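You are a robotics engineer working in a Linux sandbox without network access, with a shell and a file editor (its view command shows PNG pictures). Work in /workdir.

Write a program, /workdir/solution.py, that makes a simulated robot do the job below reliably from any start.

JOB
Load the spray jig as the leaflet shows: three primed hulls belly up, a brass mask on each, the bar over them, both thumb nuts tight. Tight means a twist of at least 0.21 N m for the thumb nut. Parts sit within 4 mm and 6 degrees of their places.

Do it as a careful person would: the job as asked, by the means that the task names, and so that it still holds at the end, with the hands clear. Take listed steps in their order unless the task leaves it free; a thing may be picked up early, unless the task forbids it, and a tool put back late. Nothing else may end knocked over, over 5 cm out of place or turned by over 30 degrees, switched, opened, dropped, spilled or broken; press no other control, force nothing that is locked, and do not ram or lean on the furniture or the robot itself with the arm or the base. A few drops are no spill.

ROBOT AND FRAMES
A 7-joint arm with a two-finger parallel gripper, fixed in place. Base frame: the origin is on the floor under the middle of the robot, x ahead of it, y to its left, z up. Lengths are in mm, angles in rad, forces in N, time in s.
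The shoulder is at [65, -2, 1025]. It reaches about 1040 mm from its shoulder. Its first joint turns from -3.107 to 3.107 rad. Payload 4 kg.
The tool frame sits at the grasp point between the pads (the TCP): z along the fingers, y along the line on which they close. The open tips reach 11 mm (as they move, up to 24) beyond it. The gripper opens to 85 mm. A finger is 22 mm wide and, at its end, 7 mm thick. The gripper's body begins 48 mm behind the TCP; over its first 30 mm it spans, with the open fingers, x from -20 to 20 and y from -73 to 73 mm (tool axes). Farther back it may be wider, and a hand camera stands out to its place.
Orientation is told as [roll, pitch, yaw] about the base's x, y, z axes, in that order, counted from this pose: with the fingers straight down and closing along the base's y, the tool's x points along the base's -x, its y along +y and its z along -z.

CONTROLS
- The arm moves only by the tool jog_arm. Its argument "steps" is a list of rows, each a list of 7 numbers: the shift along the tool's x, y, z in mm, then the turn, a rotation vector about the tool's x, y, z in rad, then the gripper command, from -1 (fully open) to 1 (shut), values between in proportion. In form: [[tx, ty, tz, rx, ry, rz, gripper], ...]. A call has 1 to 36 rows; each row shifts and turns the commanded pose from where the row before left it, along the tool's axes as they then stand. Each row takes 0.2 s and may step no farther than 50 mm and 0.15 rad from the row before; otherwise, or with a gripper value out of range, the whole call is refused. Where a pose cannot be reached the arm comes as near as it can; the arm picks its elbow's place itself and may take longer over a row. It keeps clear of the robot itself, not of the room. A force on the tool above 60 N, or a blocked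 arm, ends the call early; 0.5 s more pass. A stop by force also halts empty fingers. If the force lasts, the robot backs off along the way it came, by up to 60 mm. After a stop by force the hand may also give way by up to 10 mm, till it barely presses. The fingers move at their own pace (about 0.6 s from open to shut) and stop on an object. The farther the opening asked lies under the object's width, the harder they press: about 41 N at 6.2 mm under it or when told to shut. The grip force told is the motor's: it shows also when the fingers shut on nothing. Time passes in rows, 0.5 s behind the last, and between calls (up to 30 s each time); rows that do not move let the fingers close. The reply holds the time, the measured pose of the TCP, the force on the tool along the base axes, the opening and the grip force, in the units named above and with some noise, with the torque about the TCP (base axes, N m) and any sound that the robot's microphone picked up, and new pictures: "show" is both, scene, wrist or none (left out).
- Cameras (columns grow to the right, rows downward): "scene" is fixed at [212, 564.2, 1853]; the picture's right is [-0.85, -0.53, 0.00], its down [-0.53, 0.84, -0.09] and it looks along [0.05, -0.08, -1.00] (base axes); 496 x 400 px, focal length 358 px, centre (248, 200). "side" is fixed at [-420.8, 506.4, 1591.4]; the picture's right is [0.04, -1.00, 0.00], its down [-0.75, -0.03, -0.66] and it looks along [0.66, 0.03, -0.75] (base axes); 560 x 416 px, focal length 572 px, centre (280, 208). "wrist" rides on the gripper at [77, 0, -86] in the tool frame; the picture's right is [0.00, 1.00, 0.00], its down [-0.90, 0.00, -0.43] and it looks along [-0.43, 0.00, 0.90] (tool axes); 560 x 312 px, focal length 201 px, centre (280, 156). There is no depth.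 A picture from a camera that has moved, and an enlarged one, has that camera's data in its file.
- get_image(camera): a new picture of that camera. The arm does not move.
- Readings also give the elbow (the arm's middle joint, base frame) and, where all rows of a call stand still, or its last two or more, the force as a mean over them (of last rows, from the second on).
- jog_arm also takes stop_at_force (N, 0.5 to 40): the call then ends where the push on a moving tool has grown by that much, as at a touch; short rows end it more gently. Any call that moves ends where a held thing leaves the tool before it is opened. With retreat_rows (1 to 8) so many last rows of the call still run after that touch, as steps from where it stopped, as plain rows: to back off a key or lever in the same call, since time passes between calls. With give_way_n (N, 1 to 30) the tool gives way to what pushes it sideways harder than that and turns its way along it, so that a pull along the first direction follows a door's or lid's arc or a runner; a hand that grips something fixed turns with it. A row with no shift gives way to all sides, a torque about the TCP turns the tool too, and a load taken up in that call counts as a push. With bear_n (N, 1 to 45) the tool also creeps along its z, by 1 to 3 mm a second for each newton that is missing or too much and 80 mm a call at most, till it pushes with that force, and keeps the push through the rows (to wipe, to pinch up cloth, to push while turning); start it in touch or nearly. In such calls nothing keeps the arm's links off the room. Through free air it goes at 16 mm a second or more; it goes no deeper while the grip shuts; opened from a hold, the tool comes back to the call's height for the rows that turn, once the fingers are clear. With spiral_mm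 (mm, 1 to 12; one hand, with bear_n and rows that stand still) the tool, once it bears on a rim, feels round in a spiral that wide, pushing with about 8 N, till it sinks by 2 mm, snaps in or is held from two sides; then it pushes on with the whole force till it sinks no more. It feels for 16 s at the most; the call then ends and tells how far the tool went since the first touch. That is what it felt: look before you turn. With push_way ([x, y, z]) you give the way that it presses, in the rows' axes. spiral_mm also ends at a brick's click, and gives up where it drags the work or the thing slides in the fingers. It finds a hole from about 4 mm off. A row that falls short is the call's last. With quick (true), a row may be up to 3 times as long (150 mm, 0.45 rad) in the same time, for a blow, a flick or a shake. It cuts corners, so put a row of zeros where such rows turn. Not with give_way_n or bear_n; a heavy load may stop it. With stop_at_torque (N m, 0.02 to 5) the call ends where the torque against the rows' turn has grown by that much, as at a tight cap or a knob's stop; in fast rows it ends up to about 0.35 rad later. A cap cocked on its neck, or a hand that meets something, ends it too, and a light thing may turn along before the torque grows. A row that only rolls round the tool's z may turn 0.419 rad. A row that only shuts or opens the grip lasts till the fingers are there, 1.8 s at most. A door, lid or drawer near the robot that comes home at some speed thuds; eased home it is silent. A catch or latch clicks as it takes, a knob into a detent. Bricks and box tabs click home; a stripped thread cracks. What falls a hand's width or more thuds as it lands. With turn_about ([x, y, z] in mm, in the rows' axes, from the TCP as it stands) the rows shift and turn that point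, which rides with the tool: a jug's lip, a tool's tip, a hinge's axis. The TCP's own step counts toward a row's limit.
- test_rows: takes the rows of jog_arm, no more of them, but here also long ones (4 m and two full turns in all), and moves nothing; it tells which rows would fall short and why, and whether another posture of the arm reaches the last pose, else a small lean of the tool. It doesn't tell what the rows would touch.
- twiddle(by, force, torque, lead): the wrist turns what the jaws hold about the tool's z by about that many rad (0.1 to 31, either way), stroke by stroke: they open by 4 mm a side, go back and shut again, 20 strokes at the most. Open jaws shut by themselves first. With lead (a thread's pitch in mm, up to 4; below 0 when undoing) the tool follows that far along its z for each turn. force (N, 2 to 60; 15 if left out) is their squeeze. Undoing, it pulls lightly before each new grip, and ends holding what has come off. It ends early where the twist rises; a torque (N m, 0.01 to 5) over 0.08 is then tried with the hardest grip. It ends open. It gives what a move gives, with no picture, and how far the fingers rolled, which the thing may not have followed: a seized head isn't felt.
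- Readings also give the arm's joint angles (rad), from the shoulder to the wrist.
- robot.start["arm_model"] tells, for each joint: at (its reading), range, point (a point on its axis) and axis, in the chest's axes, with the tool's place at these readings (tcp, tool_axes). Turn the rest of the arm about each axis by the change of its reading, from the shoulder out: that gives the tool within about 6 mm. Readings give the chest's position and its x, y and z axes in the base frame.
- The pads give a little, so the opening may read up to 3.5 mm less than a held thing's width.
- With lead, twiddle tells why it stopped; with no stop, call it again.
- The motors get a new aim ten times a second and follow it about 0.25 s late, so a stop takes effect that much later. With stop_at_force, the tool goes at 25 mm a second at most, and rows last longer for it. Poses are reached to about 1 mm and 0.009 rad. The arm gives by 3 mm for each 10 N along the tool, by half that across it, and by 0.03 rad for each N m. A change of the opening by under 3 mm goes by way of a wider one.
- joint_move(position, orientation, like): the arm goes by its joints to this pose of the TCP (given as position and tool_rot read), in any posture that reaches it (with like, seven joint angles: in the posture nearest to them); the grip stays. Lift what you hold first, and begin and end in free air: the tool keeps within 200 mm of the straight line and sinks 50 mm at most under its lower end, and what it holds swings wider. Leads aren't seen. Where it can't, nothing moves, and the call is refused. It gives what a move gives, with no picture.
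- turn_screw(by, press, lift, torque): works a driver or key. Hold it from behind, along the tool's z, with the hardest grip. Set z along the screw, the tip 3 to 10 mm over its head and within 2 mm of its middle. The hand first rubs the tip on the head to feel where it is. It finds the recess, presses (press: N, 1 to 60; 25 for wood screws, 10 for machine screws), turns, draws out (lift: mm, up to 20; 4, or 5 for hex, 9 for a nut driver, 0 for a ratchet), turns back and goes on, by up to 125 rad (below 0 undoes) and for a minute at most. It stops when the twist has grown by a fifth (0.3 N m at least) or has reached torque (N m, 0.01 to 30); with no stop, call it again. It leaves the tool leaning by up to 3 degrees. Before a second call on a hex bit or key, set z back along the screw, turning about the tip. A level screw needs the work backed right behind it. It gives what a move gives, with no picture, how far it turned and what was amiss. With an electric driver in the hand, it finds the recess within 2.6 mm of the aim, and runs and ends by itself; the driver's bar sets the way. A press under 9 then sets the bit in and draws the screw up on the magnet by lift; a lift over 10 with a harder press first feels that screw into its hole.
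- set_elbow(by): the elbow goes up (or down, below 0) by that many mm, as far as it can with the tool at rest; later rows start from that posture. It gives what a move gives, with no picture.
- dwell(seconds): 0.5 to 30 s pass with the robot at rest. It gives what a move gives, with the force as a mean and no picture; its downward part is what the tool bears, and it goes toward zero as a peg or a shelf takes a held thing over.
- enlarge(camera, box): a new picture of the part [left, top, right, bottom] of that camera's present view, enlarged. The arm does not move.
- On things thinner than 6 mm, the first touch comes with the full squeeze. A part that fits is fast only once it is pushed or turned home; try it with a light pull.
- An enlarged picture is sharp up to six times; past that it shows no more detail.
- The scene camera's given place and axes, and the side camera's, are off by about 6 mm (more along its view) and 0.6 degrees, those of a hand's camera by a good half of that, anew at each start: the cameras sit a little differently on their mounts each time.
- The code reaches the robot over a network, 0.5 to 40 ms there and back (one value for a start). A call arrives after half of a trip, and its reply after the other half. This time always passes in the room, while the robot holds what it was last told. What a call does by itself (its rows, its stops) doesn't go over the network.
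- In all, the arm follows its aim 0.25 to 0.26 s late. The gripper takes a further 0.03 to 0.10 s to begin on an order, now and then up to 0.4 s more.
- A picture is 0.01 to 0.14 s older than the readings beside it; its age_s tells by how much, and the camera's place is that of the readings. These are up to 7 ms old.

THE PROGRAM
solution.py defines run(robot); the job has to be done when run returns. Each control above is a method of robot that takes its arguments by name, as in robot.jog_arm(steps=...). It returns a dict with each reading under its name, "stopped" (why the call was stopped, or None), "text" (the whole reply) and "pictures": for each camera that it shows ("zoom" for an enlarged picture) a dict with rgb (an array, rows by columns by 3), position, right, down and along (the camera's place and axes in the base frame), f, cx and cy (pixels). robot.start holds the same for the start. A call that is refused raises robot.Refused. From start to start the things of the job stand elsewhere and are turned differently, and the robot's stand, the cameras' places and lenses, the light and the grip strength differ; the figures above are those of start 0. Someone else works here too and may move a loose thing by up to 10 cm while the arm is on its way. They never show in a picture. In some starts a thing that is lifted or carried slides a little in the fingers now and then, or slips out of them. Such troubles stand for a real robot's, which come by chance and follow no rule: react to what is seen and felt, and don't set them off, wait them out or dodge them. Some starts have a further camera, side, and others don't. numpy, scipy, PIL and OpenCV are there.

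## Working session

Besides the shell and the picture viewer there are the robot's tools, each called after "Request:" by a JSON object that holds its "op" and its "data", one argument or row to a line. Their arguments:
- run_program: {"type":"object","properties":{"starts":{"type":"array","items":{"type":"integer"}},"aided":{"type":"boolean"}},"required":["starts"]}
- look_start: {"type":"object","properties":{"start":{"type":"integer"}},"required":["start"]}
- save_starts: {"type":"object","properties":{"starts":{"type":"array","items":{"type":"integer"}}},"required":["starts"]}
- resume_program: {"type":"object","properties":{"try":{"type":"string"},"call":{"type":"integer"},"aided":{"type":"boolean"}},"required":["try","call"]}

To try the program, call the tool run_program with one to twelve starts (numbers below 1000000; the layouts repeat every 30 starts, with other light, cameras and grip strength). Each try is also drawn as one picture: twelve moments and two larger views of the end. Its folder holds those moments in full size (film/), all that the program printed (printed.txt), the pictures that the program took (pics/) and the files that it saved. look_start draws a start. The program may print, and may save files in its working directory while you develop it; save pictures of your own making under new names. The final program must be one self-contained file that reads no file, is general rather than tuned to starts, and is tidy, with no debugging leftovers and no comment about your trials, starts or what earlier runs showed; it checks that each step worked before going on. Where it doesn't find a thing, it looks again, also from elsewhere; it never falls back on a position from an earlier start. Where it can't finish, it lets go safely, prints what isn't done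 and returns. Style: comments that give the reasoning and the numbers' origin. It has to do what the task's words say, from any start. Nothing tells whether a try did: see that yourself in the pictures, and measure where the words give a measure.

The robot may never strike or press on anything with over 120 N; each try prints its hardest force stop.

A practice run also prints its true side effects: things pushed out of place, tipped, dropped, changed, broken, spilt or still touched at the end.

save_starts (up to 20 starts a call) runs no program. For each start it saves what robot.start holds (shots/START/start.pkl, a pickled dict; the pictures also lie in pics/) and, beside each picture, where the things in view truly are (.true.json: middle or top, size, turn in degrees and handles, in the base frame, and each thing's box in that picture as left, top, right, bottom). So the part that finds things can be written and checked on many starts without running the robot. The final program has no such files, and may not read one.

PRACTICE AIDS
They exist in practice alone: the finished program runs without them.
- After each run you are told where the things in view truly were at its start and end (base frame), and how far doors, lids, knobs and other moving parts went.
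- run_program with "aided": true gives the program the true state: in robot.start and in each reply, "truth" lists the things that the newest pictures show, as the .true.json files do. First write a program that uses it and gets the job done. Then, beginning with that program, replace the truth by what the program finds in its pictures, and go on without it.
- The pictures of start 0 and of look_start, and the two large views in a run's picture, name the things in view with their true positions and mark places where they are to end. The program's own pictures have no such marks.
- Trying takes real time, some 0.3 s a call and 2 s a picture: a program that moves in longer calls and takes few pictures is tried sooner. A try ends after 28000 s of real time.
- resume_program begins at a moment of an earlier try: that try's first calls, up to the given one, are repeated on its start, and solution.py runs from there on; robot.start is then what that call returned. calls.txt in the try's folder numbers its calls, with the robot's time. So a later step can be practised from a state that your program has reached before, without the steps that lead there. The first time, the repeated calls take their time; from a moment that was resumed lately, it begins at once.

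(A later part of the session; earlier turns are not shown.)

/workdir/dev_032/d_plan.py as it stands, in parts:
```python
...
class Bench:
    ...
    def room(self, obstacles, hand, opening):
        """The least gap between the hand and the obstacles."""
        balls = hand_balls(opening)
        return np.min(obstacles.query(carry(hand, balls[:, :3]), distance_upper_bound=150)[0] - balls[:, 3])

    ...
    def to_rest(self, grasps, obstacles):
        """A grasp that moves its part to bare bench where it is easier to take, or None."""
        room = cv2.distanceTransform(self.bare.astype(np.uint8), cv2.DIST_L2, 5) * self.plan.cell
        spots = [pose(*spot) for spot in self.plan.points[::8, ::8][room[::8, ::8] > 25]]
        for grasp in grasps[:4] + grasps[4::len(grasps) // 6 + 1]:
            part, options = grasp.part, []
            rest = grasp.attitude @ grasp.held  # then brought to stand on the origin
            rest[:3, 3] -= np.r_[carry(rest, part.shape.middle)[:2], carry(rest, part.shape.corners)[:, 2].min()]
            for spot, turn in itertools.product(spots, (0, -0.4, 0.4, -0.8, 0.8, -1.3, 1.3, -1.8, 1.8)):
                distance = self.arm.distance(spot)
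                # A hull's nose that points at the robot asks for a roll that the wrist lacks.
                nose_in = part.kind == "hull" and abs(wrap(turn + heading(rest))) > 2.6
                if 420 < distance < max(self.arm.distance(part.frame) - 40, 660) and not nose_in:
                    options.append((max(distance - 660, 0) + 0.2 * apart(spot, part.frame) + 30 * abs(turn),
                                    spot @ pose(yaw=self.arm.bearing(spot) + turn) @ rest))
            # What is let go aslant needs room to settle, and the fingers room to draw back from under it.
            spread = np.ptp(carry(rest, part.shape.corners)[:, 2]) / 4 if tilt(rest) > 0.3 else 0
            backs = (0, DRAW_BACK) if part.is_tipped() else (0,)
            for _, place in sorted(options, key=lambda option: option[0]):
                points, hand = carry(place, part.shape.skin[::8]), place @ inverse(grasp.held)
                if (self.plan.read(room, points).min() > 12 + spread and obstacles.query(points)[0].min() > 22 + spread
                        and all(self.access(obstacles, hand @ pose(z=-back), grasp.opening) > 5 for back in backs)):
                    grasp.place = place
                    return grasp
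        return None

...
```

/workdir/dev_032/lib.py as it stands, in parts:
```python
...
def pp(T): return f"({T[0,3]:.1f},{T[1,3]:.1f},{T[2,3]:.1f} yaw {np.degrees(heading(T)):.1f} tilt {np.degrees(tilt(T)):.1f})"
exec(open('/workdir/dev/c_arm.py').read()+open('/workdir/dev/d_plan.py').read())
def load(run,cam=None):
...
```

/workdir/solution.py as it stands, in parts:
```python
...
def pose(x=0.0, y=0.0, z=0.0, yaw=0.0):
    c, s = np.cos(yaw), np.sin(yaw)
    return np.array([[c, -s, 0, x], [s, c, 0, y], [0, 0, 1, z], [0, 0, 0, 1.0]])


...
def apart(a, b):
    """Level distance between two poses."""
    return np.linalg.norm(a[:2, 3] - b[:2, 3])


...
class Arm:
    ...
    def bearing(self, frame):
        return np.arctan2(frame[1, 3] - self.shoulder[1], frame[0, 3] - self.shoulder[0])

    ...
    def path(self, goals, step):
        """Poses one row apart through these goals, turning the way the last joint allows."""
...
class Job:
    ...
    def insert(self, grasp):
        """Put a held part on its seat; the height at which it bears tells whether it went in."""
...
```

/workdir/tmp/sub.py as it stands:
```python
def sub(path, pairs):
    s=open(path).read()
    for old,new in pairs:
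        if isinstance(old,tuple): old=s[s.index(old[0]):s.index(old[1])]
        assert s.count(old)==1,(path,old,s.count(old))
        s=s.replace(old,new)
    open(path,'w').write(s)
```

```bash
cd /workdir; python3 - <<'E'
import sys; sys.path.insert(0,'tmp')
from sub import sub
sub('dev/d_plan.py',[
("""        spots = [pose(*spot) for spot in self.plan.points[::8, ::8][room[::8, ::8] > 25]]
""","""        wide = room[::8, ::8] > 25
        spots = [(pose(*spot), clear) for spot, clear in zip(self.plan.points[::8, ::8][wide], room[::8, ::8][wide])]
"""),
("""            for spot, turn in itertools.product(spots, (0, -0.4, 0.4, -0.8, 0.8, -1.3, 1.3, -1.8, 1.8)):
""","""            for (spot, clear), turn in itertools.product(spots, (0, -0.4, 0.4, -0.8, 0.8, -1.3, 1.3, -1.8, 1.8)):
"""),
("""                    options.append((max(distance - 660, 0) + 0.2 * apart(spot, part.frame) + 30 * abs(turn),
                                    spot @ pose(yaw=self.arm.bearing(spot) + turn) @ rest))
""","""                    # Best is a short way, little turning, and a hull's length to the bench's edge.
                    cost = max(distance - 660, 0) + 0.2 * apart(spot, part.frame) + 30 * abs(turn) + max(60 - clear, 0)
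                    options.append((cost, spot @ pose(yaw=self.arm.bearing(spot) + turn) @ rest))
"""),
])
E
python3 dev/final.py; sed -n 1,330p solution.py
```

```text
unused []
undefined []
unused attrs []
1636 lines; long: []
"""Load the spray jig: three hulls, three masks, the clamp bar, two thumb nuts.

The fixed cameras only say roughly where the jig is. Everything exact comes from
the wrist camera, which is first calibrated on the jig: outlines of simple solid
models are fitted to the edges in its pictures. Each part is measured where it
lies, again in the fingers just above its seat, and once more after release.

Units: mm, rad, N. A pose is a 4 x 4 matrix in the base frame. The jig's frame
lies on the bench under the middle of its plate, x toward the leaflet.
"""
import itertools
from collections import Counter
from contextlib import suppress

import cv2
import numpy as np
from scipy.ndimage import gaussian_filter1d, map_coordinates
from scipy.optimize import least_squares
from scipy.spatial import ConvexHull, cKDTree
from scipy.spatial.transform import Rotation


class Trouble(Exception):
    """A step did not work and may be tried again; the text says what was seen or felt."""


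class Stuck(Exception):
    """The job cannot go on."""


# ---------------------------------------------------------------- poses

def pose(x=0.0, y=0.0, z=0.0, yaw=0.0):
    c, s = np.cos(yaw), np.sin(yaw)
    return np.array([[c, -s, 0, x], [s, c, 0, y], [0, 0, 1, z], [0, 0, 0, 1.0]])


def motion(change):
    """The pose of a shift (first three numbers) and a rotation vector."""
    out = pose(*change[:3])
    out[:3, :3] = Rotation.from_rotvec(change[3:6]).as_matrix()
    return out


def change_between(a, b):
    """Shift and rotation vector that lead from pose a to pose b, in a's axes."""
    step = inverse(a) @ b
    return np.r_[step[:3, 3], Rotation.from_matrix(step[:3, :3]).as_rotvec()]


def inverse(frame):
    return np.linalg.inv(frame)


def carry(frame, points):
    return np.asarray(points, float) @ frame[:3, :3].T + frame[:3, 3]


def raised(frame, height):
    return pose(z=height) @ frame


def heading(frame):
    return np.arctan2(frame[1, 0], frame[0, 0])


def tilt(frame):
    return np.arccos(np.clip(frame[2, 2], -1, 1))


def apart(a, b):
    """Level distance between two poses."""
    return np.linalg.norm(a[:2, 3] - b[:2, 3])


def wrap(angle, period=2 * np.pi):
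    return (angle + period / 2) % period - period / 2


def unit(angle):
    return np.array([np.cos(angle), np.sin(angle), 0.0])


FINGERS_DOWN = np.diag([1.0, -1.0, -1.0, 1.0])


def hand_pose(point, yaw, lean=0.0, bank=0.0):
    """Fingers down, camera on the side `yaw`.

    A lean points the fingers toward that side; a bank tips the line on which they close.
    """
    out = pose(*point, yaw) @ FINGERS_DOWN
    out[:3, :3] = out[:3, :3] @ Rotation.from_euler("XY", [bank, lean]).as_matrix()
    return out


# ---------------------------------------------------------------- models
# All sizes were measured with the wrist camera, by fitting these same outlines
# to enlarged pictures from several sides; the jig's heights also by touch.

def box(x0, x1, y0, y1, z0, z1):
    return np.array(list(itertools.product((x0, x1), (y0, y1), (z0, z1))), float)


def ring(x, y, radius, z):
    angles = np.linspace(0, 2 * np.pi, 24, endpoint=False)
    return np.c_[x + radius * np.cos(angles), y + radius * np.sin(angles), np.full(24, z)]


def post(x, y, radius, z0, z1, chamfer=0.0):
    return np.r_[ring(x, y, radius, z0), ring(x, y, radius, z1 - chamfer),
                 ring(x, y, radius - chamfer, z1)]


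def prism(profile, half_width):
    return np.array([(x, y, z) for x, z in profile for y in (-half_width, half_width)], float)


class Shape:
    """A thing as convex solids, and the edges by which it is measured.

    `tone` names the picture measure that falls across the solids' outline; only
    the outline above `lowest` is used, as shadows blur the foot of some things.
    `marks` are level outlines (corners, tone, +1 if the tone is higher inside); those
    at height 0 are on the underside.
    """

    def __init__(self, solids, tone=None, lowest=-1.0, marks=()):
        self.solids, self.tone, self.lowest, self.marks = solids, tone, lowest, marks
        self.corners = np.concatenate(solids)
        self.size = np.ptp(self.corners, axis=0)
        self.middle = self.corners.min(axis=0) + self.size / 2
        self.skin = np.concatenate([self._skin(solid) for solid in solids])

    def _skin(self, solid):
        """Points that cover a solid's faces, closely enough to judge clearance."""
        spacing = max(3.0, self.size.max() / 60)
        points = []
        for a, b, c in solid[ConvexHull(solid).simplices]:
            u, v = np.meshgrid(*(np.linspace(0, 1, int(np.linalg.norm(e - a) / spacing) + 2)
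                                 for e in (b, c)))
            keep = u + v <= 1.001
            points.append(a + np.outer(u[keep], b - a) + np.outer(v[keep], c - a))
        points = np.concatenate(points)
        return points[np.unique(np.round(points / spacing * 1.5), axis=0, return_index=True)[1]]


PLATE_TOP, PAD_TOP, POST_TOP, STUD_TOP = 12.0, 17.0, 33.0, 53.4
PAD_YS, STUD_YS = (-66.0, 0.0, 66.0), (-116.0, 116.0)
PADS = Shape([box(-43.7, 43.7, y - 13.1, y + 13.1, PLATE_TOP, PAD_TOP) for y in PAD_YS])
JIG = Shape(
    [box(-62.2, 62.2, -131.2, 131.2, 0, PLATE_TOP), box(-12, 12, -155, 155, 0, 4)]
    + [post(0, y, 9, PLATE_TOP, POST_TOP) for y in STUD_YS]
    + [post(0, y, 4, POST_TOP, STUD_TOP, 1) for y in STUD_YS],
    tone="not green", lowest=PLATE_TOP - 0.1,
    # A pad's white face ends at the foot of its chamfer.
    marks=[(box(-43.1, 43.1, y - 12.5, y + 12.5, 16.4, 16.4), "light", 1) for y in PAD_YS])

# The hull lies belly up, its nose toward +x. The two screw holes in its belly
# tell the nose from the tail; the rim of its hollow shows when it lies belly down.
BELLY = 14.0
HULL_HOLES = np.array([[25.4, 0, BELLY], [-43.7, 0, BELLY]])
HULL = Shape([prism([(-49, 0), (48.7, 0), (47.2, 9.8), (32, 18.1), (-34, 18.1), (-47.8, 12.1)], 20.3)],
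             tone="warm", marks=[(box(-46.6, 46.2, -13.2, 13.2, 0, 0), "light", -1)])

MASK = Shape([box(-53.4, 53.4, -13.4, 13.4, 13, 14.7), box(-53.4, -51.6, -13.4, 13.4, 0, 14.7),
              box(51.6, 53.4, -13.4, 13.4, 0, 14.7), box(-13, 13, -13.3, 13.3, 14.7, 20),
              post(0, 0, 5.8, 20, 43.3, 2)], tone="warm")

# The bar's sides are nearly black, so it is measured by its top face alone.
BAR = Shape([box(-131, 131, -13, 13, 0, 10)],
            marks=[(box(-131, 131, -13, 13, 10, 10), "blue", 1)]
            + [(ring(x, 0, 7.0, 10), "blue", -1) for x in PAD_YS]
            + [(ring(x, 0, 4.55, 10), "blue", -1) for x in STUD_YS])

NUT = Shape([post(0, 0, 8.8, 0, 7.5), post(0, 0, 13.9, 7.5, 18, 0.5)], tone="red",
            marks=[(ring(0, 0, 4.2, z), "light", -1) for z in (0, 18)])

# The leaflet's frame lies at the middle of its foot; it leans away from the jig.
LEAFLET = Shape([prism([(0, 0), (0, 6), (170, 268), (193, 0)], 210)])
WALL = Shape([box(210, 215, -500, 500, 0, 400)])  # in the leaflet's frame, just behind it
# In the jig's frame: fences that keep a low wrist off what stands at the next stations.
NEIGHBOURS = Shape([box(-150, 330, y - 2, y + 2, 0, 100) for y in (-510, 510)])

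SHAPES = {"hull": HULL, "mask": MASK, "bar": BAR, "nut": NUT}


def tip_reach(opening):
    """How far the fingertips stand beyond the TCP.

    They swing on 57 mm links, which gives the stated 11 mm open and 24 mm shut.
    """
    return np.sqrt(57.15 ** 2 - (opening / 2 - 5.4) ** 2) - 32.5


def hand_solids(opening):
    """What the hand hides from its camera, in the tool frame, a little too large."""
    tip, half = tip_reach(opening), opening / 2
    solids = [box(-22, 22, -50, 50, -70, -48)]
    for side in (-1, 1):
        finger = np.r_[box(-12, 12, half - 0.7, half + 8.5, tip + 1, tip + 1),
                       box(-12, 12, half - 0.7, half + 15, tip - 38, tip - 38)]
        links = np.r_[box(-18, 18, half, half + 26, tip - 35, tip - 50),
                      box(-20, 20, 5, 75, -60, -60)]
        solids += [finger * [1, side, 1], links * [1, side, 1]]
    return solids


def hand_balls(opening):
    """The hand, its camera and the wrist as balls (x, y, z, radius) in the tool frame."""
    tip, half = tip_reach(opening), opening / 2
    balls = [(77, 0, -95, 30), (45, 0, -115, 28), (0, 0, -90, 42), (0, 0, -130, 45),
             (0, 0, -180, 52), (0, 0, -230, 56), (0, 0, -290, 70)]
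    for side in (-1, 1):
        for x, back in itertools.product((-8, -2.7, 2.7, 8), (3, 9, 16, 23, 30)):
            balls.append((x, side * (half + 3.5 + back / 12), tip - back, 3.5 + back / 12))
        # The knuckles span 73 mm a side when open, and draw in as the fingers shut.
        balls += [(0, side * (half + 11), tip - 46, 15), (0, side * (half / 2 + 30), -45, 20),
                  (0, side * (44 + half / 5), -70, 22), (45, side * 25, -170, 26)]
    return np.array(balls, float)


# ---------------------------------------------------------------- pictures

BENCH_GREEN = np.array([0.77, 1.0, 0.85])  # the bench's red : green : blue in neutral light

# Hue (degrees) and saturation ranges after white balance. Typical values: bench
# 140 / 0.23, primer 40 / 0.4, brass 43 / 0.68, bar 218 / 0.75, nut 3 / 0.7. Brass
# that mirrors a lamp is as pale as primer, so only their shapes tell them apart.
# The next station's orange slides, at hue 24, fall between the classes.
COLOURS = {"bench": (100, 180, 0.10, 0.50), "hull": (30, 64, 0.26, 1.01),
           "mask": (30, 64, 0.26, 1.01), "bar": (205, 235, 0.42, 1.01),
           "nut": (-20, 14, 0.45, 1.01)}

# The least fall of a tone, per pixel, that counts as an edge; it is above the grain.
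LEAST_EDGE = {"not green": 0.004, "warm": 0.007, "red": 0.015, "blue": 4.0, "light": 3.0}


class Camera:
    """A camera's departures from its given data: mount error and colour cast."""

    def __init__(self):
        self.mount = np.zeros(6)
        self.gains = np.ones(3, np.float32)

    def balance(self, rgb):
        """Set the white balance from the bench, the one large green thing in view."""
        hue, sat, value = cv2.split(cv2.cvtColor(rgb.astype(np.float32) / 255, cv2.COLOR_RGB2HSV))
        green = (hue > 90) & (hue < 180) & (sat > 0.13) & (sat < 0.4) & (value > 0.3) & (value < 0.97)
        if green.mean() > 0.03:
            seen = np.median(rgb[green], axis=0)
            self.gains = (BENCH_GREEN * seen[1] / seen).astype(np.float32)


class View:
    """One picture with its camera; `hand` is (tool pose, opening) for the wrist camera."""

    def __init__(self, picture, camera, hand=None):
        self.camera = camera
        self.rgb = picture["rgb"].astype(np.float32) * camera.gains
        self.given = pose(*picture["position"])
        axes = np.array([picture["right"], picture["down"], picture["along"]], float).T
        self.given[:3, :3] = Rotation.from_matrix(axes).as_matrix()
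        self.f = picture["f"]
        # The given centre counts from the picture's corner, arrays from a pixel's middle.
        self.centre = np.array([picture["cx"], picture["cy"]]) - 0.5
        self.hsv = cv2.cvtColor(cv2.GaussianBlur(self.rgb, (0, 0), 0.6) / 255, cv2.COLOR_RGB2HSV)
        self.tones = {}
        self.hand = hand
        self.clear = np.ones(self.rgb.shape[:2], bool)
        if hand is not None:
            self.clear = ~self.cover([carry(hand[0], s) for s in hand_solids(hand[1])])

    def hide(self, solids):
        """Leave out of all measuring the pixels that these solids fill."""
        self.clear &= ~self.cover(solids)

    def frame(self, mount=None):
        return self.given @ motion(self.camera.mount if mount is None else mount)

    def project(self, points, mount=None):
        local = carry(inverse(self.frame(mount)), points)
        return self.f * local[..., :2] / np.maximum(local[..., 2:], 1.0) + self.centre

    def scale(self, point):
        """Pixels per mm at a point."""
        return self.f / max(carry(inverse(self.frame()), point)[2], 1.0)

    def cover(self, solids):
        """The pixels that these solids (base frame) would fill."""
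        image = np.zeros(self.rgb.shape[:2], np.uint8)
        for solid in solids:
            corners = np.clip(self.project(solid), -2e4, 2e4).astype(np.float32)
            cv2.fillConvexPoly(image, np.round(cv2.convexHull(corners) * 4).astype(np.int32), 1, shift=2)
        return image > 0

    def sample(self, image, pixels, outside=0.0):
        return map_coordinates(image.astype(np.float32), [pixels[..., 1], pixels[..., 0]],
                               order=1, cval=outside)

    def colour(self, name):
        low, high, least, most = COLOURS[name]
        hue, sat, value = cv2.split(self.hsv)
        return ((hue - low) % 360 < high - low) & (sat > least) & (sat < most) & (value > 0.1)

    def tone(self, name):
        """A measure that tells a thing from its background.

        Ratios of colours are used where they will do, as shadows leave them alone.
        """
        if name not in self.tones:
            r, g, b = cv2.split(self.rgb)
            total = r + g + b + 20
            self.tones[name] = {"not green": ((r + b) / 2 - g) / total, "warm": (r - b) / total,
                                "red": (r - g) / total, "blue": b - r, "light": total / 3}[name]
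        return self.tones[name]


# ---------------------------------------------------------------- fitting outlines

def trace(view, corners, frame, spacing):
    """Points along a convex solid's outline (its own axes) and outward normals (picture)."""
    pixels = view.project(carry(frame, corners))
    order = cv2.convexHull(pixels.astype(np.float32), returnPoints=False)[:, 0]
    order = np.r_[order, order[0]]
    sides = np.diff(pixels[order], axis=0)
    lengths = np.linalg.norm(sides, axis=1) + 1e-9
    ends = np.r_[0, np.cumsum(lengths)]
    along = np.arange(spacing / 2, ends[-1], max(spacing, ends[-1] / 1500))
    side = np.searchsorted(ends, along) - 1
```

Request:
{"op": "run_program", "data": {
  "starts": [61,64,67,70,73,74,75,76,79,80,83,84]
}}

```text
start 61: the program ran to its end; ended at 1265 s after 498 calls; force stops 0; side effects: none; picture: runs/033_start61/film.png
truly, at the start (base frame, mm): primed hull middle [797.0, 468.0, 749.0], turned -98.0 degrees; brass belly mask middle [543.0, -114.0, 761.0], turned 64.0 degrees; primed hull middle [547.0, 512.0, 749.0], turned 71.0 degrees; brass belly mask middle [638.0, -137.0, 761.0], turned -92.0 degrees; primed hull middle [617.0, 384.0, 749.0], turned -70.0 degrees; brass belly mask middle [752.0, -152.0, 761.0], turned -161.0 degrees; clamp bar middle [508.0, 126.0, 745.0], turned -91.0 degrees; thumb nut middle [535.0, 294.0, 749.0], turned -172.0 degrees; thumb nut middle [711.0, 67.0, 749.0], turned -21.0 degrees
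truly, at the end (base frame, mm): primed hull middle [630.0, 196.0, 761.0], turned 1.0 degrees; brass belly mask middle [630.0, 130.0, 774.0], turned -180.0 degrees; primed hull middle [630.0, 130.0, 761.0], turned 0.0 degrees; brass belly mask middle [630.0, 196.0, 774.0], turned 1.0 degrees; primed hull middle [630.0, 64.0, 761.0], turned 0.0 degrees; brass belly mask middle [630.0, 64.0, 774.0], turned -179.0 degrees; clamp bar middle [630.0, 130.0, 778.0], turned -90.0 degrees; thumb nut middle [630.0, 14.0, 792.0], turned -109.0 degrees; thumb nut middle [630.0, 246.0, 792.0], turned 93.0 degrees; spray jig leaflet middle [842.0, 146.0, 873.0], turned -90.0 degrees
The jig is loaded and both nuts are tight.

start 64: the program ran to its end; ended at 899 s after 336 calls; force stops 0; side effects: none; picture: runs/033_start64/film.png
truly, at the start (base frame, mm): primed hull middle [1.0, 637.0, 749.0], turned 134.0 degrees; brass belly mask middle [429.0, 188.0, 761.0], turned -23.0 degrees; primed hull middle [178.0, 629.0, 749.0], turned 119.0 degrees; brass belly mask middle [588.0, 269.0, 761.0], turned -40.0 degrees; primed hull middle [185.0, 811.0, 749.0], turned -24.0 degrees; brass belly mask middle [643.0, 354.0, 761.0], turned -13.0 degrees; clamp bar middle [203.0, 400.0, 745.0], turned -55.0 degrees; thumb nut middle [104.0, 569.0, 749.0], turned 96.0 degrees; thumb nut middle [510.0, 227.0, 749.0], turned 63.0 degrees; side slide middle [-73.0, 716.0, 750.0], turned -40.0 degrees; hull core insert middle [-110.0, 803.0, 756.0], turned 129.0 degrees
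truly, at the end (base frame, mm): primed hull middle [318.0, 431.0, 761.0], turned 45.0 degrees; brass belly mask middle [272.0, 478.0, 774.0], turned 45.0 degrees; primed hull middle [365.0, 385.0, 761.0], turned 45.0 degrees; brass belly mask middle [318.0, 431.0, 774.0], turned 45.0 degrees; primed hull middle [272.0, 478.0, 761.0], turned 45.0 degrees; brass belly mask middle [365.0, 385.0, 774.0], turned 45.0 degrees; clamp bar middle [319.0, 431.0, 778.0], turned -45.0 degrees; thumb nut middle [236.0, 513.0, 792.0], turned 162.0 degrees; thumb nut middle [400.0, 349.0, 792.0], turned -174.0 degrees; spray jig leaflet middle [454.0, 585.0, 873.0], turned -48.0 degrees
The jig is loaded and both nuts are tight.

start 67: the program ran to its end; ended at 1166 s after 468 calls; force stops 0; side effects: none; picture: runs/033_start67/film.png
truly, at the start (base frame, mm): primed hull middle [139.0, 588.0, 749.0], turned 138.0 degrees; brass belly mask middle [611.0, 283.0, 761.0], turned 69.0 degrees; primed hull middle [173.0, 683.0, 749.0], turned 137.0 degrees; brass belly mask middle [519.0, 360.0, 761.0], turned 53.0 degrees; primed hull middle [320.0, 820.0, 749.0], turned 17.0 degrees; brass belly mask middle [328.0, 450.0, 761.0], turned 131.0 degrees; clamp bar middle [325.0, 377.0, 745.0], turned -44.0 degrees; thumb nut middle [457.0, 549.0, 749.0], turned 38.0 degrees; thumb nut middle [652.0, 378.0, 749.0], turned -137.0 degrees
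truly, at the end (base frame, mm): primed hull middle [436.0, 456.0, 761.0], turned 45.0 degrees; brass belly mask middle [435.0, 455.0, 774.0], turned -135.0 degrees; primed hull middle [389.0, 502.0, 761.0], turned 45.0 degrees; brass belly mask middle [388.0, 502.0, 774.0], turned -135.0 degrees; primed hull middle [343.0, 549.0, 761.0], turned 45.0 degrees; brass belly mask middle [342.0, 548.0, 774.0], turned -134.0 degrees; clamp bar middle [388.0, 503.0, 778.0], turned -45.0 degrees; thumb nut middle [307.0, 584.0, 792.0], turned 138.0 degrees; thumb nut middle [471.0, 420.0, 792.0], turned -46.0 degrees; spray jig leaflet middle [540.0, 653.0, 873.0], turned -45.0 degrees
The jig is loaded and both nuts are tight.

start 70: the program ran to its end; ended at 640 s after 363 calls; force stops 0; side effects: none; picture: runs/033_start70/film.png
truly, at the start (base frame, mm): primed hull middle [71.0, 638.0, 749.0], turned 82.0 degrees; brass belly mask middle [501.0, 162.0, 761.0], turned -55.0 degrees; primed hull middle [146.0, 507.0, 749.0], turned -30.0 degrees; brass belly mask middle [631.0, 147.0, 761.0], turned -120.0 degrees; primed hull middle [256.0, 762.0, 749.0], turned 62.0 degrees; brass belly mask middle [524.0, 237.0, 761.0], turned 145.0 degrees; clamp bar middle [273.0, 304.0, 745.0], turned -48.0 degrees; thumb nut middle [341.0, 525.0, 749.0], turned -93.0 degrees; thumb nut middle [418.0, 216.0, 749.0], turned -135.0 degrees; spray jig leaflet middle [516.0, 541.0, 873.0], turned -45.0 degrees
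truly, at the end (base frame, mm): primed hull middle [400.0, 350.0, 761.0], turned 45.0 degrees; brass belly mask middle [353.0, 396.0, 774.0], turned 45.0 degrees; primed hull middle [354.0, 397.0, 761.0], turned 45.0 degrees; brass belly mask middle [400.0, 350.0, 774.0], turned 45.0 degrees; primed hull middle [307.0, 443.0, 761.0], turned 45.0 degrees; brass belly mask middle [307.0, 444.0, 774.0], turned -135.0 degrees; clamp bar middle [302.0, 331.0, 753.0], turned -47.0 degrees; thumb nut middle [341.0, 525.0, 749.0], turned -93.0 degrees; thumb nut middle [418.0, 216.0, 749.0], turned -135.0 degrees; spray jig leaflet middle [516.0, 541.0, 873.0], turned -45.0 degrees
Not done: no further bar was found. Still to fit: {'bar': 1, 'nut': 2}.

start 73: the program ran to its end; ended at 884 s after 331 calls; force stops 0; side effects: none; picture: runs/033_start73/film.png
truly, at the start (base frame, mm): primed hull middle [109.0, 571.0, 749.0], turned 8.0 degrees; brass belly mask middle [743.0, 180.0, 761.0], turned -164.0 degrees; primed hull middle [281.0, 596.0, 749.0], turned -44.0 degrees; brass belly mask middle [605.0, 150.0, 761.0], turned -11.0 degrees; primed hull middle [353.0, 749.0, 749.0], turned 110.0 degrees; brass belly mask middle [611.0, 262.0, 761.0], turned -36.0 degrees; clamp bar middle [356.0, 296.0, 745.0], turned -64.0 degrees; thumb nut middle [205.0, 451.0, 749.0], turned 119.0 degrees; thumb nut middle [551.0, 242.0, 749.0], turned -176.0 degrees; side slide middle [33.0, 681.0, 750.0], turned -40.0 degrees; hull core insert middle [-4.0, 767.0, 756.0], turned 129.0 degrees; side slide middle [129.0, 777.0, 750.0], turned -49.0 degrees
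truly, at the end (base frame, mm): primed hull middle [425.0, 396.0, 761.0], turned 45.0 degrees; brass belly mask middle [471.0, 349.0, 774.0], turned -135.0 degrees; primed hull middle [471.0, 349.0, 761.0], turned 45.0 degrees; brass belly mask middle [424.0, 396.0, 774.0], turned 45.0 degrees; primed hull middle [378.0, 443.0, 761.0], turned 45.0 degrees; brass belly mask middle [377.0, 443.0, 774.0], turned 45.0 degrees; clamp bar middle [424.0, 397.0, 778.0], turned -45.0 degrees; thumb nut middle [342.0, 478.0, 792.0], turned -163.0 degrees; thumb nut middle [506.0, 314.0, 792.0], turned -75.0 degrees; spray jig leaflet middle [576.0, 547.0, 873.0], turned -45.0 degrees
The jig is loaded and both nuts are tight.

start 74: the program ran to its end; ended at 1015 s after 384 calls; force stops 0; side effects: none; picture: runs/033_start74/film.png
truly, at the start (base frame, mm): primed hull middle [486.0, 303.0, 749.0], turned 79.0 degrees; brass belly mask middle [528.0, -157.0, 761.0], turned 135.0 degrees; primed hull middle [656.0, 361.0, 749.0], turned 59.0 degrees; brass belly mask middle [580.0, -70.0, 761.0], turned -6.0 degrees; primed hull middle [835.0, 357.0, 749.0], turned -72.0 degrees; brass belly mask middle [713.0, -239.0, 761.0], turned 151.0 degrees; clamp bar middle [479.0, 39.0, 745.0], turned -94.0 degrees; thumb nut middle [421.0, 323.0, 749.0], turned 65.0 degrees; thumb nut middle [575.0, -251.0, 749.0], turned -165.0 degrees; side slide middle [505.0, 558.0, 750.0], turned -85.0 degrees
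truly, at the end (base frame, mm): primed hull middle [581.0, 15.0, 761.0], turned 0.0 degrees; brass belly mask middle [580.0, 80.0, 774.0], turned 180.0 degrees; primed hull middle [580.0, 80.0, 761.0], turned 0.0 degrees; brass belly mask middle [580.0, 146.0, 774.0], turned -180.0 degrees; primed hull middle [581.0, 146.0, 761.0], turned 0.0 degrees; brass belly mask middle [580.0, 15.0, 774.0], turned -180.0 degrees; clamp bar middle [580.0, 80.0, 778.0], turned -90.0 degrees; thumb nut middle [580.0, 196.0, 792.0], turned 121.0 degrees; thumb nut middle [580.0, -36.0, 792.0], turned -40.0 degrees; spray jig leaflet middle [786.0, 70.0, 873.0], turned -91.0 degrees
The jig is loaded and both nuts are tight.

start 75: the program ran to its end; ended at 994 s after 415 calls; force stops 0; side effects: none; picture: runs/033_start75/film.png
truly, at the start (base frame, mm): primed hull middle [193.0, 607.0, 749.0], turned -179.0 degrees; brass belly mask middle [579.0, 246.0, 761.0], turned -173.0 degrees; primed hull middle [316.0, 660.0, 749.0], turned 169.0 degrees; brass belly mask middle [716.0, 264.0, 761.0], turned 142.0 degrees; primed hull middle [344.0, 814.0, 749.0], turned -11.0 degrees; brass belly mask middle [854.0, 383.0, 761.0], turned 13.0 degrees; clamp bar middle [417.0, 398.0, 745.0], turned -47.0 degrees; thumb nut middle [312.0, 406.0, 749.0], turned -45.0 degrees; thumb nut middle [650.0, 352.0, 749.0], turned -159.0 degrees
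truly, at the end (base frame, mm): primed hull middle [495.0, 467.0, 761.0], turned 45.0 degrees; brass belly mask middle [448.0, 514.0, 774.0], turned -135.0 degrees; primed hull middle [542.0, 420.0, 761.0], turned 45.0 degrees; brass belly mask middle [494.0, 466.0, 774.0], turned -135.0 degrees; primed hull middle [449.0, 514.0, 761.0], turned 45.0 degrees; brass belly mask middle [541.0, 420.0, 774.0], turned -135.0 degrees; clamp bar middle [494.0, 466.0, 778.0], turned -45.0 degrees; thumb nut middle [413.0, 549.0, 792.0], turned 54.0 degrees; thumb nut middle [577.0, 385.0, 792.0], turned -87.0 degrees; spray jig leaflet middle [630.0, 596.0, 873.0], turned -41.0 degrees
The jig is loaded and both nuts are tight.

start 76: the program ran to its end; ended at 855 s after 326 calls; force stops 0; side effects: none; picture: runs/033_start76/film.png
truly, at the start (base frame, mm): primed hull middle [80.0, 592.0, 749.0], turned -10.0 degrees; brass belly mask middle [484.0, 149.0, 761.0], turned 119.0 degrees; primed hull middle [193.0, 501.0, 749.0], turned 1.0 degrees; brass belly mask middle [590.0, 143.0, 761.0], turned -39.0 degrees; primed hull middle [199.0, 687.0, 749.0], turned 99.0 degrees; brass belly mask middle [717.0, 247.0, 761.0], turned -119.0 degrees; clamp bar middle [317.0, 330.0, 745.0], turned -48.0 degrees; thumb nut middle [307.0, 643.0, 749.0], turned 59.0 degrees; thumb nut middle [581.0, 278.0, 749.0], turned 147.0 degrees
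truly, at the end (base frame, mm): primed hull middle [378.0, 444.0, 761.0], turned 45.0 degrees; brass belly mask middle [378.0, 444.0, 774.0], turned -135.0 degrees; primed hull middle [424.0, 396.0, 761.0], turned 45.0 degrees; brass belly mask middle [425.0, 397.0, 774.0], turned 45.0 degrees; primed hull middle [471.0, 349.0, 761.0], turned 45.0 degrees; brass belly mask middle [471.0, 350.0, 774.0], turned -135.0 degrees; clamp bar middle [425.0, 397.0, 778.0], turned -45.0 degrees; thumb nut middle [342.0, 478.0, 792.0], turned 150.0 degrees; thumb nut middle [506.0, 314.0, 792.0], turned -108.0 degrees; spray jig leaflet middle [595.0, 487.0, 873.0], turned -44.0 degrees
The jig is loaded and both nuts are tight.

start 79: the program ran to its end; ended at 970 s after 363 calls; force stops 0; side effects: none; picture: runs/033_start79/film.png
truly, at the start (base frame, mm): primed hull middle [119.0, 645.0, 749.0], turned -158.0 degrees; brass belly mask middle [544.0, 415.0, 761.0], turned -60.0 degrees; primed hull middle [237.0, 716.0, 749.0], turned 151.0 degrees; brass belly mask middle [504.0, 265.0, 761.0], turned 72.0 degrees; primed hull middle [294.0, 854.0, 749.0], turned 6.0 degrees; brass belly mask middle [657.0, 375.0, 761.0], turned 62.0 degrees; clamp bar middle [251.0, 499.0, 745.0], turned -51.0 degrees; thumb nut middle [348.0, 338.0, 749.0], turned -170.0 degrees; thumb nut middle [453.0, 356.0, 749.0], turned -15.0 degrees
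truly, at the end (base frame, mm): primed hull middle [400.0, 491.0, 761.0], turned 45.0 degrees; brass belly mask middle [307.0, 584.0, 774.0], turned 45.0 degrees; primed hull middle [353.0, 538.0, 761.0], turned 45.0 degrees; brass belly mask middle [353.0, 538.0, 774.0], turned -135.0 degrees; primed hull middle [308.0, 585.0, 761.0], turned 45.0 degrees; brass belly mask middle [400.0, 491.0, 774.0], turned -135.0 degrees; clamp bar middle [353.0, 537.0, 778.0], turned -45.0 degrees; thumb nut middle [272.0, 619.0, 792.0], turned -46.0 degrees; thumb nut middle [436.0, 455.0, 792.0], turned 95.0 degrees; spray jig leaflet middle [543.0, 654.0, 873.0], turned -46.0 degrees
The jig is loaded and both nuts are tight.

start 80: the program ran to its end; ended at 1031 s after 464 calls; force stops 0; side effects: none; picture: runs/033_start80/film.png
truly, at the start (base frame, mm): primed hull middle [132.0, 494.0, 749.0], turned -11.0 degrees; brass belly mask middle [508.0, 71.0, 761.0], turned 140.0 degrees; primed hull middle [261.0, 512.0, 749.0], turned -50.0 degrees; brass belly mask middle [616.0, 124.0, 761.0], turned 150.0 degrees; primed hull middle [257.0, 671.0, 749.0], turned 160.0 degrees; brass belly mask middle [657.0, 203.0, 761.0], turned -54.0 degrees; clamp bar middle [316.0, 270.0, 745.0], turned -55.0 degrees; thumb nut middle [187.0, 633.0, 749.0], turned 81.0 degrees; thumb nut middle [548.0, 205.0, 749.0], turned -80.0 degrees; spray jig leaflet middle [566.0, 492.0, 873.0], turned -45.0 degrees
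truly, at the end (base frame, mm): primed hull middle [378.0, 372.0, 761.0], turned 45.0 degrees; brass belly mask middle [423.0, 325.0, 774.0], turned -135.0 degrees; primed hull middle [471.0, 279.0, 761.0], turned 45.0 degrees; brass belly mask middle [471.0, 279.0, 774.0], turned 45.0 degrees; primed hull middle [424.0, 325.0, 761.0], turned 45.0 degrees; brass belly mask middle [377.0, 372.0, 774.0], turned 45.0 degrees; clamp bar middle [424.0, 325.0, 778.0], turned 135.0 degrees; thumb nut middle [342.0, 407.0, 792.0], turned -137.0 degrees; thumb nut middle [506.0, 243.0, 792.0], turned 82.0 degrees; spray jig leaflet middle [566.0, 492.0, 873.0], turned -45.0 degrees
The jig is loaded and both nuts are tight.

start 83: the program ran to its end; ended at 957 s after 368 calls; force stops 0; side effects: none; picture: runs/033_start83/film.png
truly, at the start (base frame, mm): primed hull middle [70.0, 635.0, 749.0], turned 110.0 degrees; brass belly mask middle [473.0, 283.0, 761.0], turned -137.0 degrees; primed hull middle [121.0, 734.0, 749.0], turned 51.0 degrees; brass belly mask middle [553.0, 257.0, 761.0], turned -152.0 degrees; primed hull middle [223.0, 820.0, 749.0], turned 130.0 degrees; brass belly mask middle [639.0, 336.0, 761.0], turned -71.0 degrees; clamp bar middle [290.0, 337.0, 745.0], turned -45.0 degrees; thumb nut middle [229.0, 625.0, 749.0], turned 13.0 degrees; thumb nut middle [436.0, 314.0, 749.0], turned 57.0 degrees
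truly, at the end (base frame, mm): primed hull middle [400.0, 420.0, 761.0], turned 45.0 degrees; brass belly mask middle [307.0, 514.0, 774.0], turned 45.0 degrees; primed hull middle [353.0, 467.0, 761.0], turned 45.0 degrees; brass belly mask middle [400.0, 420.0, 774.0], turned -135.0 degrees; primed hull middle [307.0, 514.0, 761.0], turned 45.0 degrees; brass belly mask middle [353.0, 467.0, 774.0], turned 45.0 degrees; clamp bar middle [353.0, 467.0, 778.0], turned -45.0 degrees; thumb nut middle [272.0, 549.0, 792.0], turned 108.0 degrees; thumb nut middle [436.0, 385.0, 792.0], turned -161.0 degrees; spray jig leaflet middle [474.0, 605.0, 873.0], turned -42.0 degrees
The jig is loaded and both nuts are tight.

start 84: the program ran to its end; ended at 1211 s after 486 calls; force stops 0; side effects: none; picture: runs/033_start84/film.png
truly, at the start (base frame, mm): primed hull middle [237.0, 655.0, 749.0], turned -142.0 degrees; brass belly mask middle [678.0, 271.0, 761.0], turned -134.0 degrees; primed hull middle [289.0, 466.0, 749.0], turned -36.0 degrees; brass belly mask middle [627.0, 113.0, 761.0], turned -25.0 degrees; primed hull middle [410.0, 720.0, 749.0], turned -103.0 degrees; brass belly mask middle [846.0, 365.0, 761.0], turned 15.0 degrees; clamp bar middle [459.0, 265.0, 745.0], turned -43.0 degrees; thumb nut middle [400.0, 563.0, 749.0], turned 127.0 degrees; thumb nut middle [659.0, 179.0, 749.0], turned -172.0 degrees; spray jig leaflet middle [646.0, 547.0, 873.0], turned -45.0 degrees
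truly, at the end (base frame, mm): primed hull middle [496.0, 396.0, 761.0], turned 45.0 degrees; brass belly mask middle [448.0, 443.0, 774.0], turned 45.0 degrees; primed hull middle [542.0, 349.0, 761.0], turned 45.0 degrees; brass belly mask middle [495.0, 396.0, 774.0], turned 45.0 degrees; primed hull middle [449.0, 443.0, 761.0], turned 45.0 degrees; brass belly mask middle [542.0, 349.0, 774.0], turned -135.0 degrees; clamp bar middle [495.0, 396.0, 778.0], turned -45.0 degrees; thumb nut middle [413.0, 478.0, 792.0], turned -154.0 degrees; thumb nut middle [577.0, 314.0, 792.0], turned -80.0 degrees; spray jig leaflet middle [646.0, 547.0, 873.0], turned -45.0 degrees
The jig is loaded and both nuts are tight.
```

View /workdir/runs/033_start70/film.png

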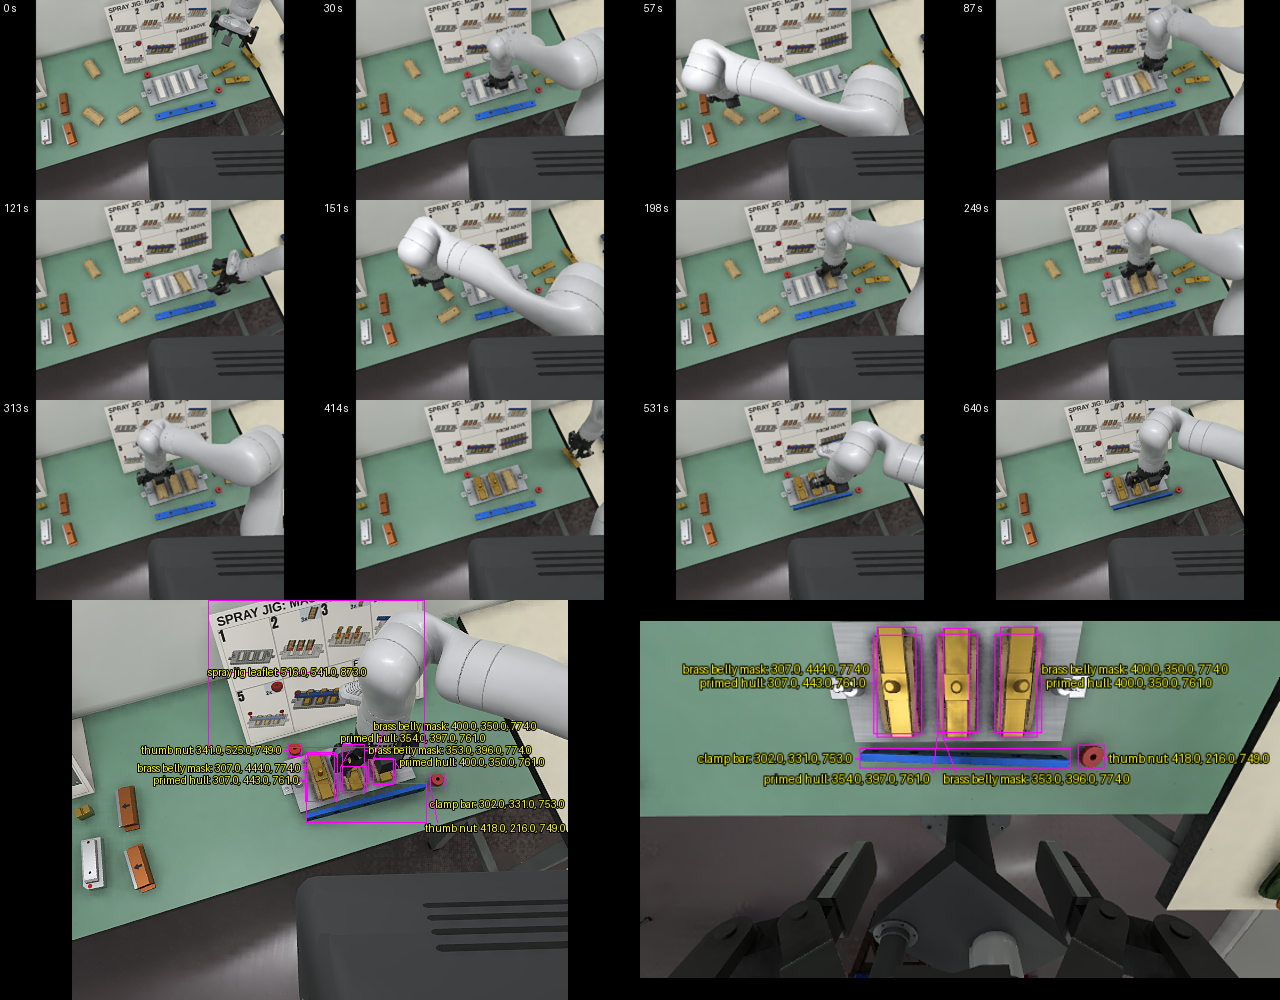

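```bash
cd /workdir; ls runs/033_start70 runs/033_start70/pics | head -30; ls runs/033_start70/pics | wc -l; tail -75 runs/033_start70/calls.txt | cut -c1-220
```

```text
runs/033_start70:
calls.txt
film
film.png
pics
printed.txt
solution.py

runs/033_start70/pics:
000_scene.json
000_scene.png
000_side.json
000_side.png
000_wrist.json
000_wrist.png
004_wrist.json
004_wrist.png
007_zoom.json
007_zoom.png
009_zoom.json
009_zoom.png
012_zoom.json
012_zoom.png
014_zoom.json
014_zoom.png
026_wrist.json
026_wrist.png
032_wrist.json
032_wrist.png
037_zoom.json
148
289 518.5 s get_image
290 519.6 s jog_arm
291 519.9 s test_rows
292 524.8 s jog_arm
293 524.9 s get_image
294 527.0 s jog_arm
295 527.2 s test_rows
296 530.8 s jog_arm
297 530.8 s get_image
298 534.3 s jog_arm
299 534.4 s test_rows
300 537.2 s jog_arm
301 537.2 s get_image
302 539.3 s jog_arm
303 539.5 s test_rows
304 543.7 s jog_arm
305 543.7 s get_image
306 544.7 s jog_arm
307 544.8 s test_rows
308 546.9 s jog_arm
309 547.0 s get_image
310 548.4 s jog_arm
311 548.6 s test_rows
312 552.9 s jog_arm
313 553.0 s get_image
314 555.2 s jog_arm
315 555.4 s test_rows
316 558.8 s jog_arm
317 558.8 s get_image
318 562.0 s jog_arm
319 562.1 s test_rows
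320 565.1 s jog_arm
321 565.1 s get_image
322 565.9 s jog_arm
323 566.0 s test_rows
324 570.0 s jog_arm
325 570.0 s get_image
326 570.8 s jog_arm
327 570.9 s test_rows
328 575.0 s jog_arm
329 575.0 s enlarge
330 575.8 s jog_arm
331 575.9 s test_rows
332 578.6 s jog_arm
333 578.7 s get_image
334 591.6 s jog_arm
335 591.9 s test_rows
336 598.5 s jog_arm
337 598.5 s get_image
338 599.3 s jog_arm
339 599.4 s test_rows
340 601.7 s jog_arm
341 601.7 s get_image
342 602.5 s jog_arm
343 602.8 s test_rows
344 607.8 s jog_arm
345 607.8 s get_image
346 608.6 s jog_arm
347 608.7 s test_rows
348 612.7 s jog_arm
349 612.7 s get_image
350 613.5 s jog_arm
351 613.6 s test_rows
352 617.9 s jog_arm
353 618.0 s enlarge
354 618.7 s jog_arm
355 618.8 s test_rows
356 621.6 s jog_arm
357 621.6 s get_image
358 633.0 s jog_arm
359 633.2 s test_rows
360 638.0 s jog_arm
361 638.0 s get_image
362 638.1 s test_rows
363 639.7 s jog_arm
```

```bash
cd /workdir; sed -n 255,290p runs/033_start70/calls.txt | cut -c1-220 | tr '\n' ';'; echo; ls runs/033_start70/pics | grep png | tail -30 | tr '\n' ' '
```

```text
255 459.7 s jog_arm;256 459.7 s get_image;257 462.8 s jog_arm;258 462.9 s test_rows;259 463.7 s jog_arm;260 464.6 s jog_arm;261 467.4 s jog_arm;262 468.5 s jog_arm;263 468.6 s test_rows;264 472.4 s jog_arm;265 472.4 s get_image;266 473.2 s jog_arm;267 473.4 s test_rows;268 477.8 s jog_arm;269 477.8 s get_image;270 478.6 s jog_arm;271 478.7 s test_rows;272 482.3 s jog_arm;273 482.3 s enlarge;274 483.1 s jog_arm;275 483.2 s test_rows;276 486.8 s jog_arm;277 486.8 s get_image;278 503.1 s jog_arm;279 503.1 s test_rows;280 506.3 s jog_arm;281 506.3 s get_image;282 508.7 s jog_arm;283 508.9 s test_rows;284 513.7 s jog_arm;285 513.7 s get_image;286 516.3 s jog_arm;287 516.4 s test_rows;288 518.5 s jog_arm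;289 518.5 s get_image;290 519.6 s jog_arm;
268_zoom.png 273_zoom.png 281_zoom.png 290_zoom.png 295_wrist.png 305_wrist.png 309_wrist.png 313_zoom.png 317_wrist.png 322_wrist.png 326_wrist.png 330_wrist.png 334_wrist.png 339_wrist.png 343_wrist.png 347_wrist.png 351_wrist.png 355_wrist.png 360_wrist.png 364_wrist.png 368_wrist.png 372_zoom.png 376_wrist.png 381_wrist.png 385_wrist.png 389_wrist.png 393_wrist.png 397_zoom.png 401_wrist.png 406_wrist.png 
```

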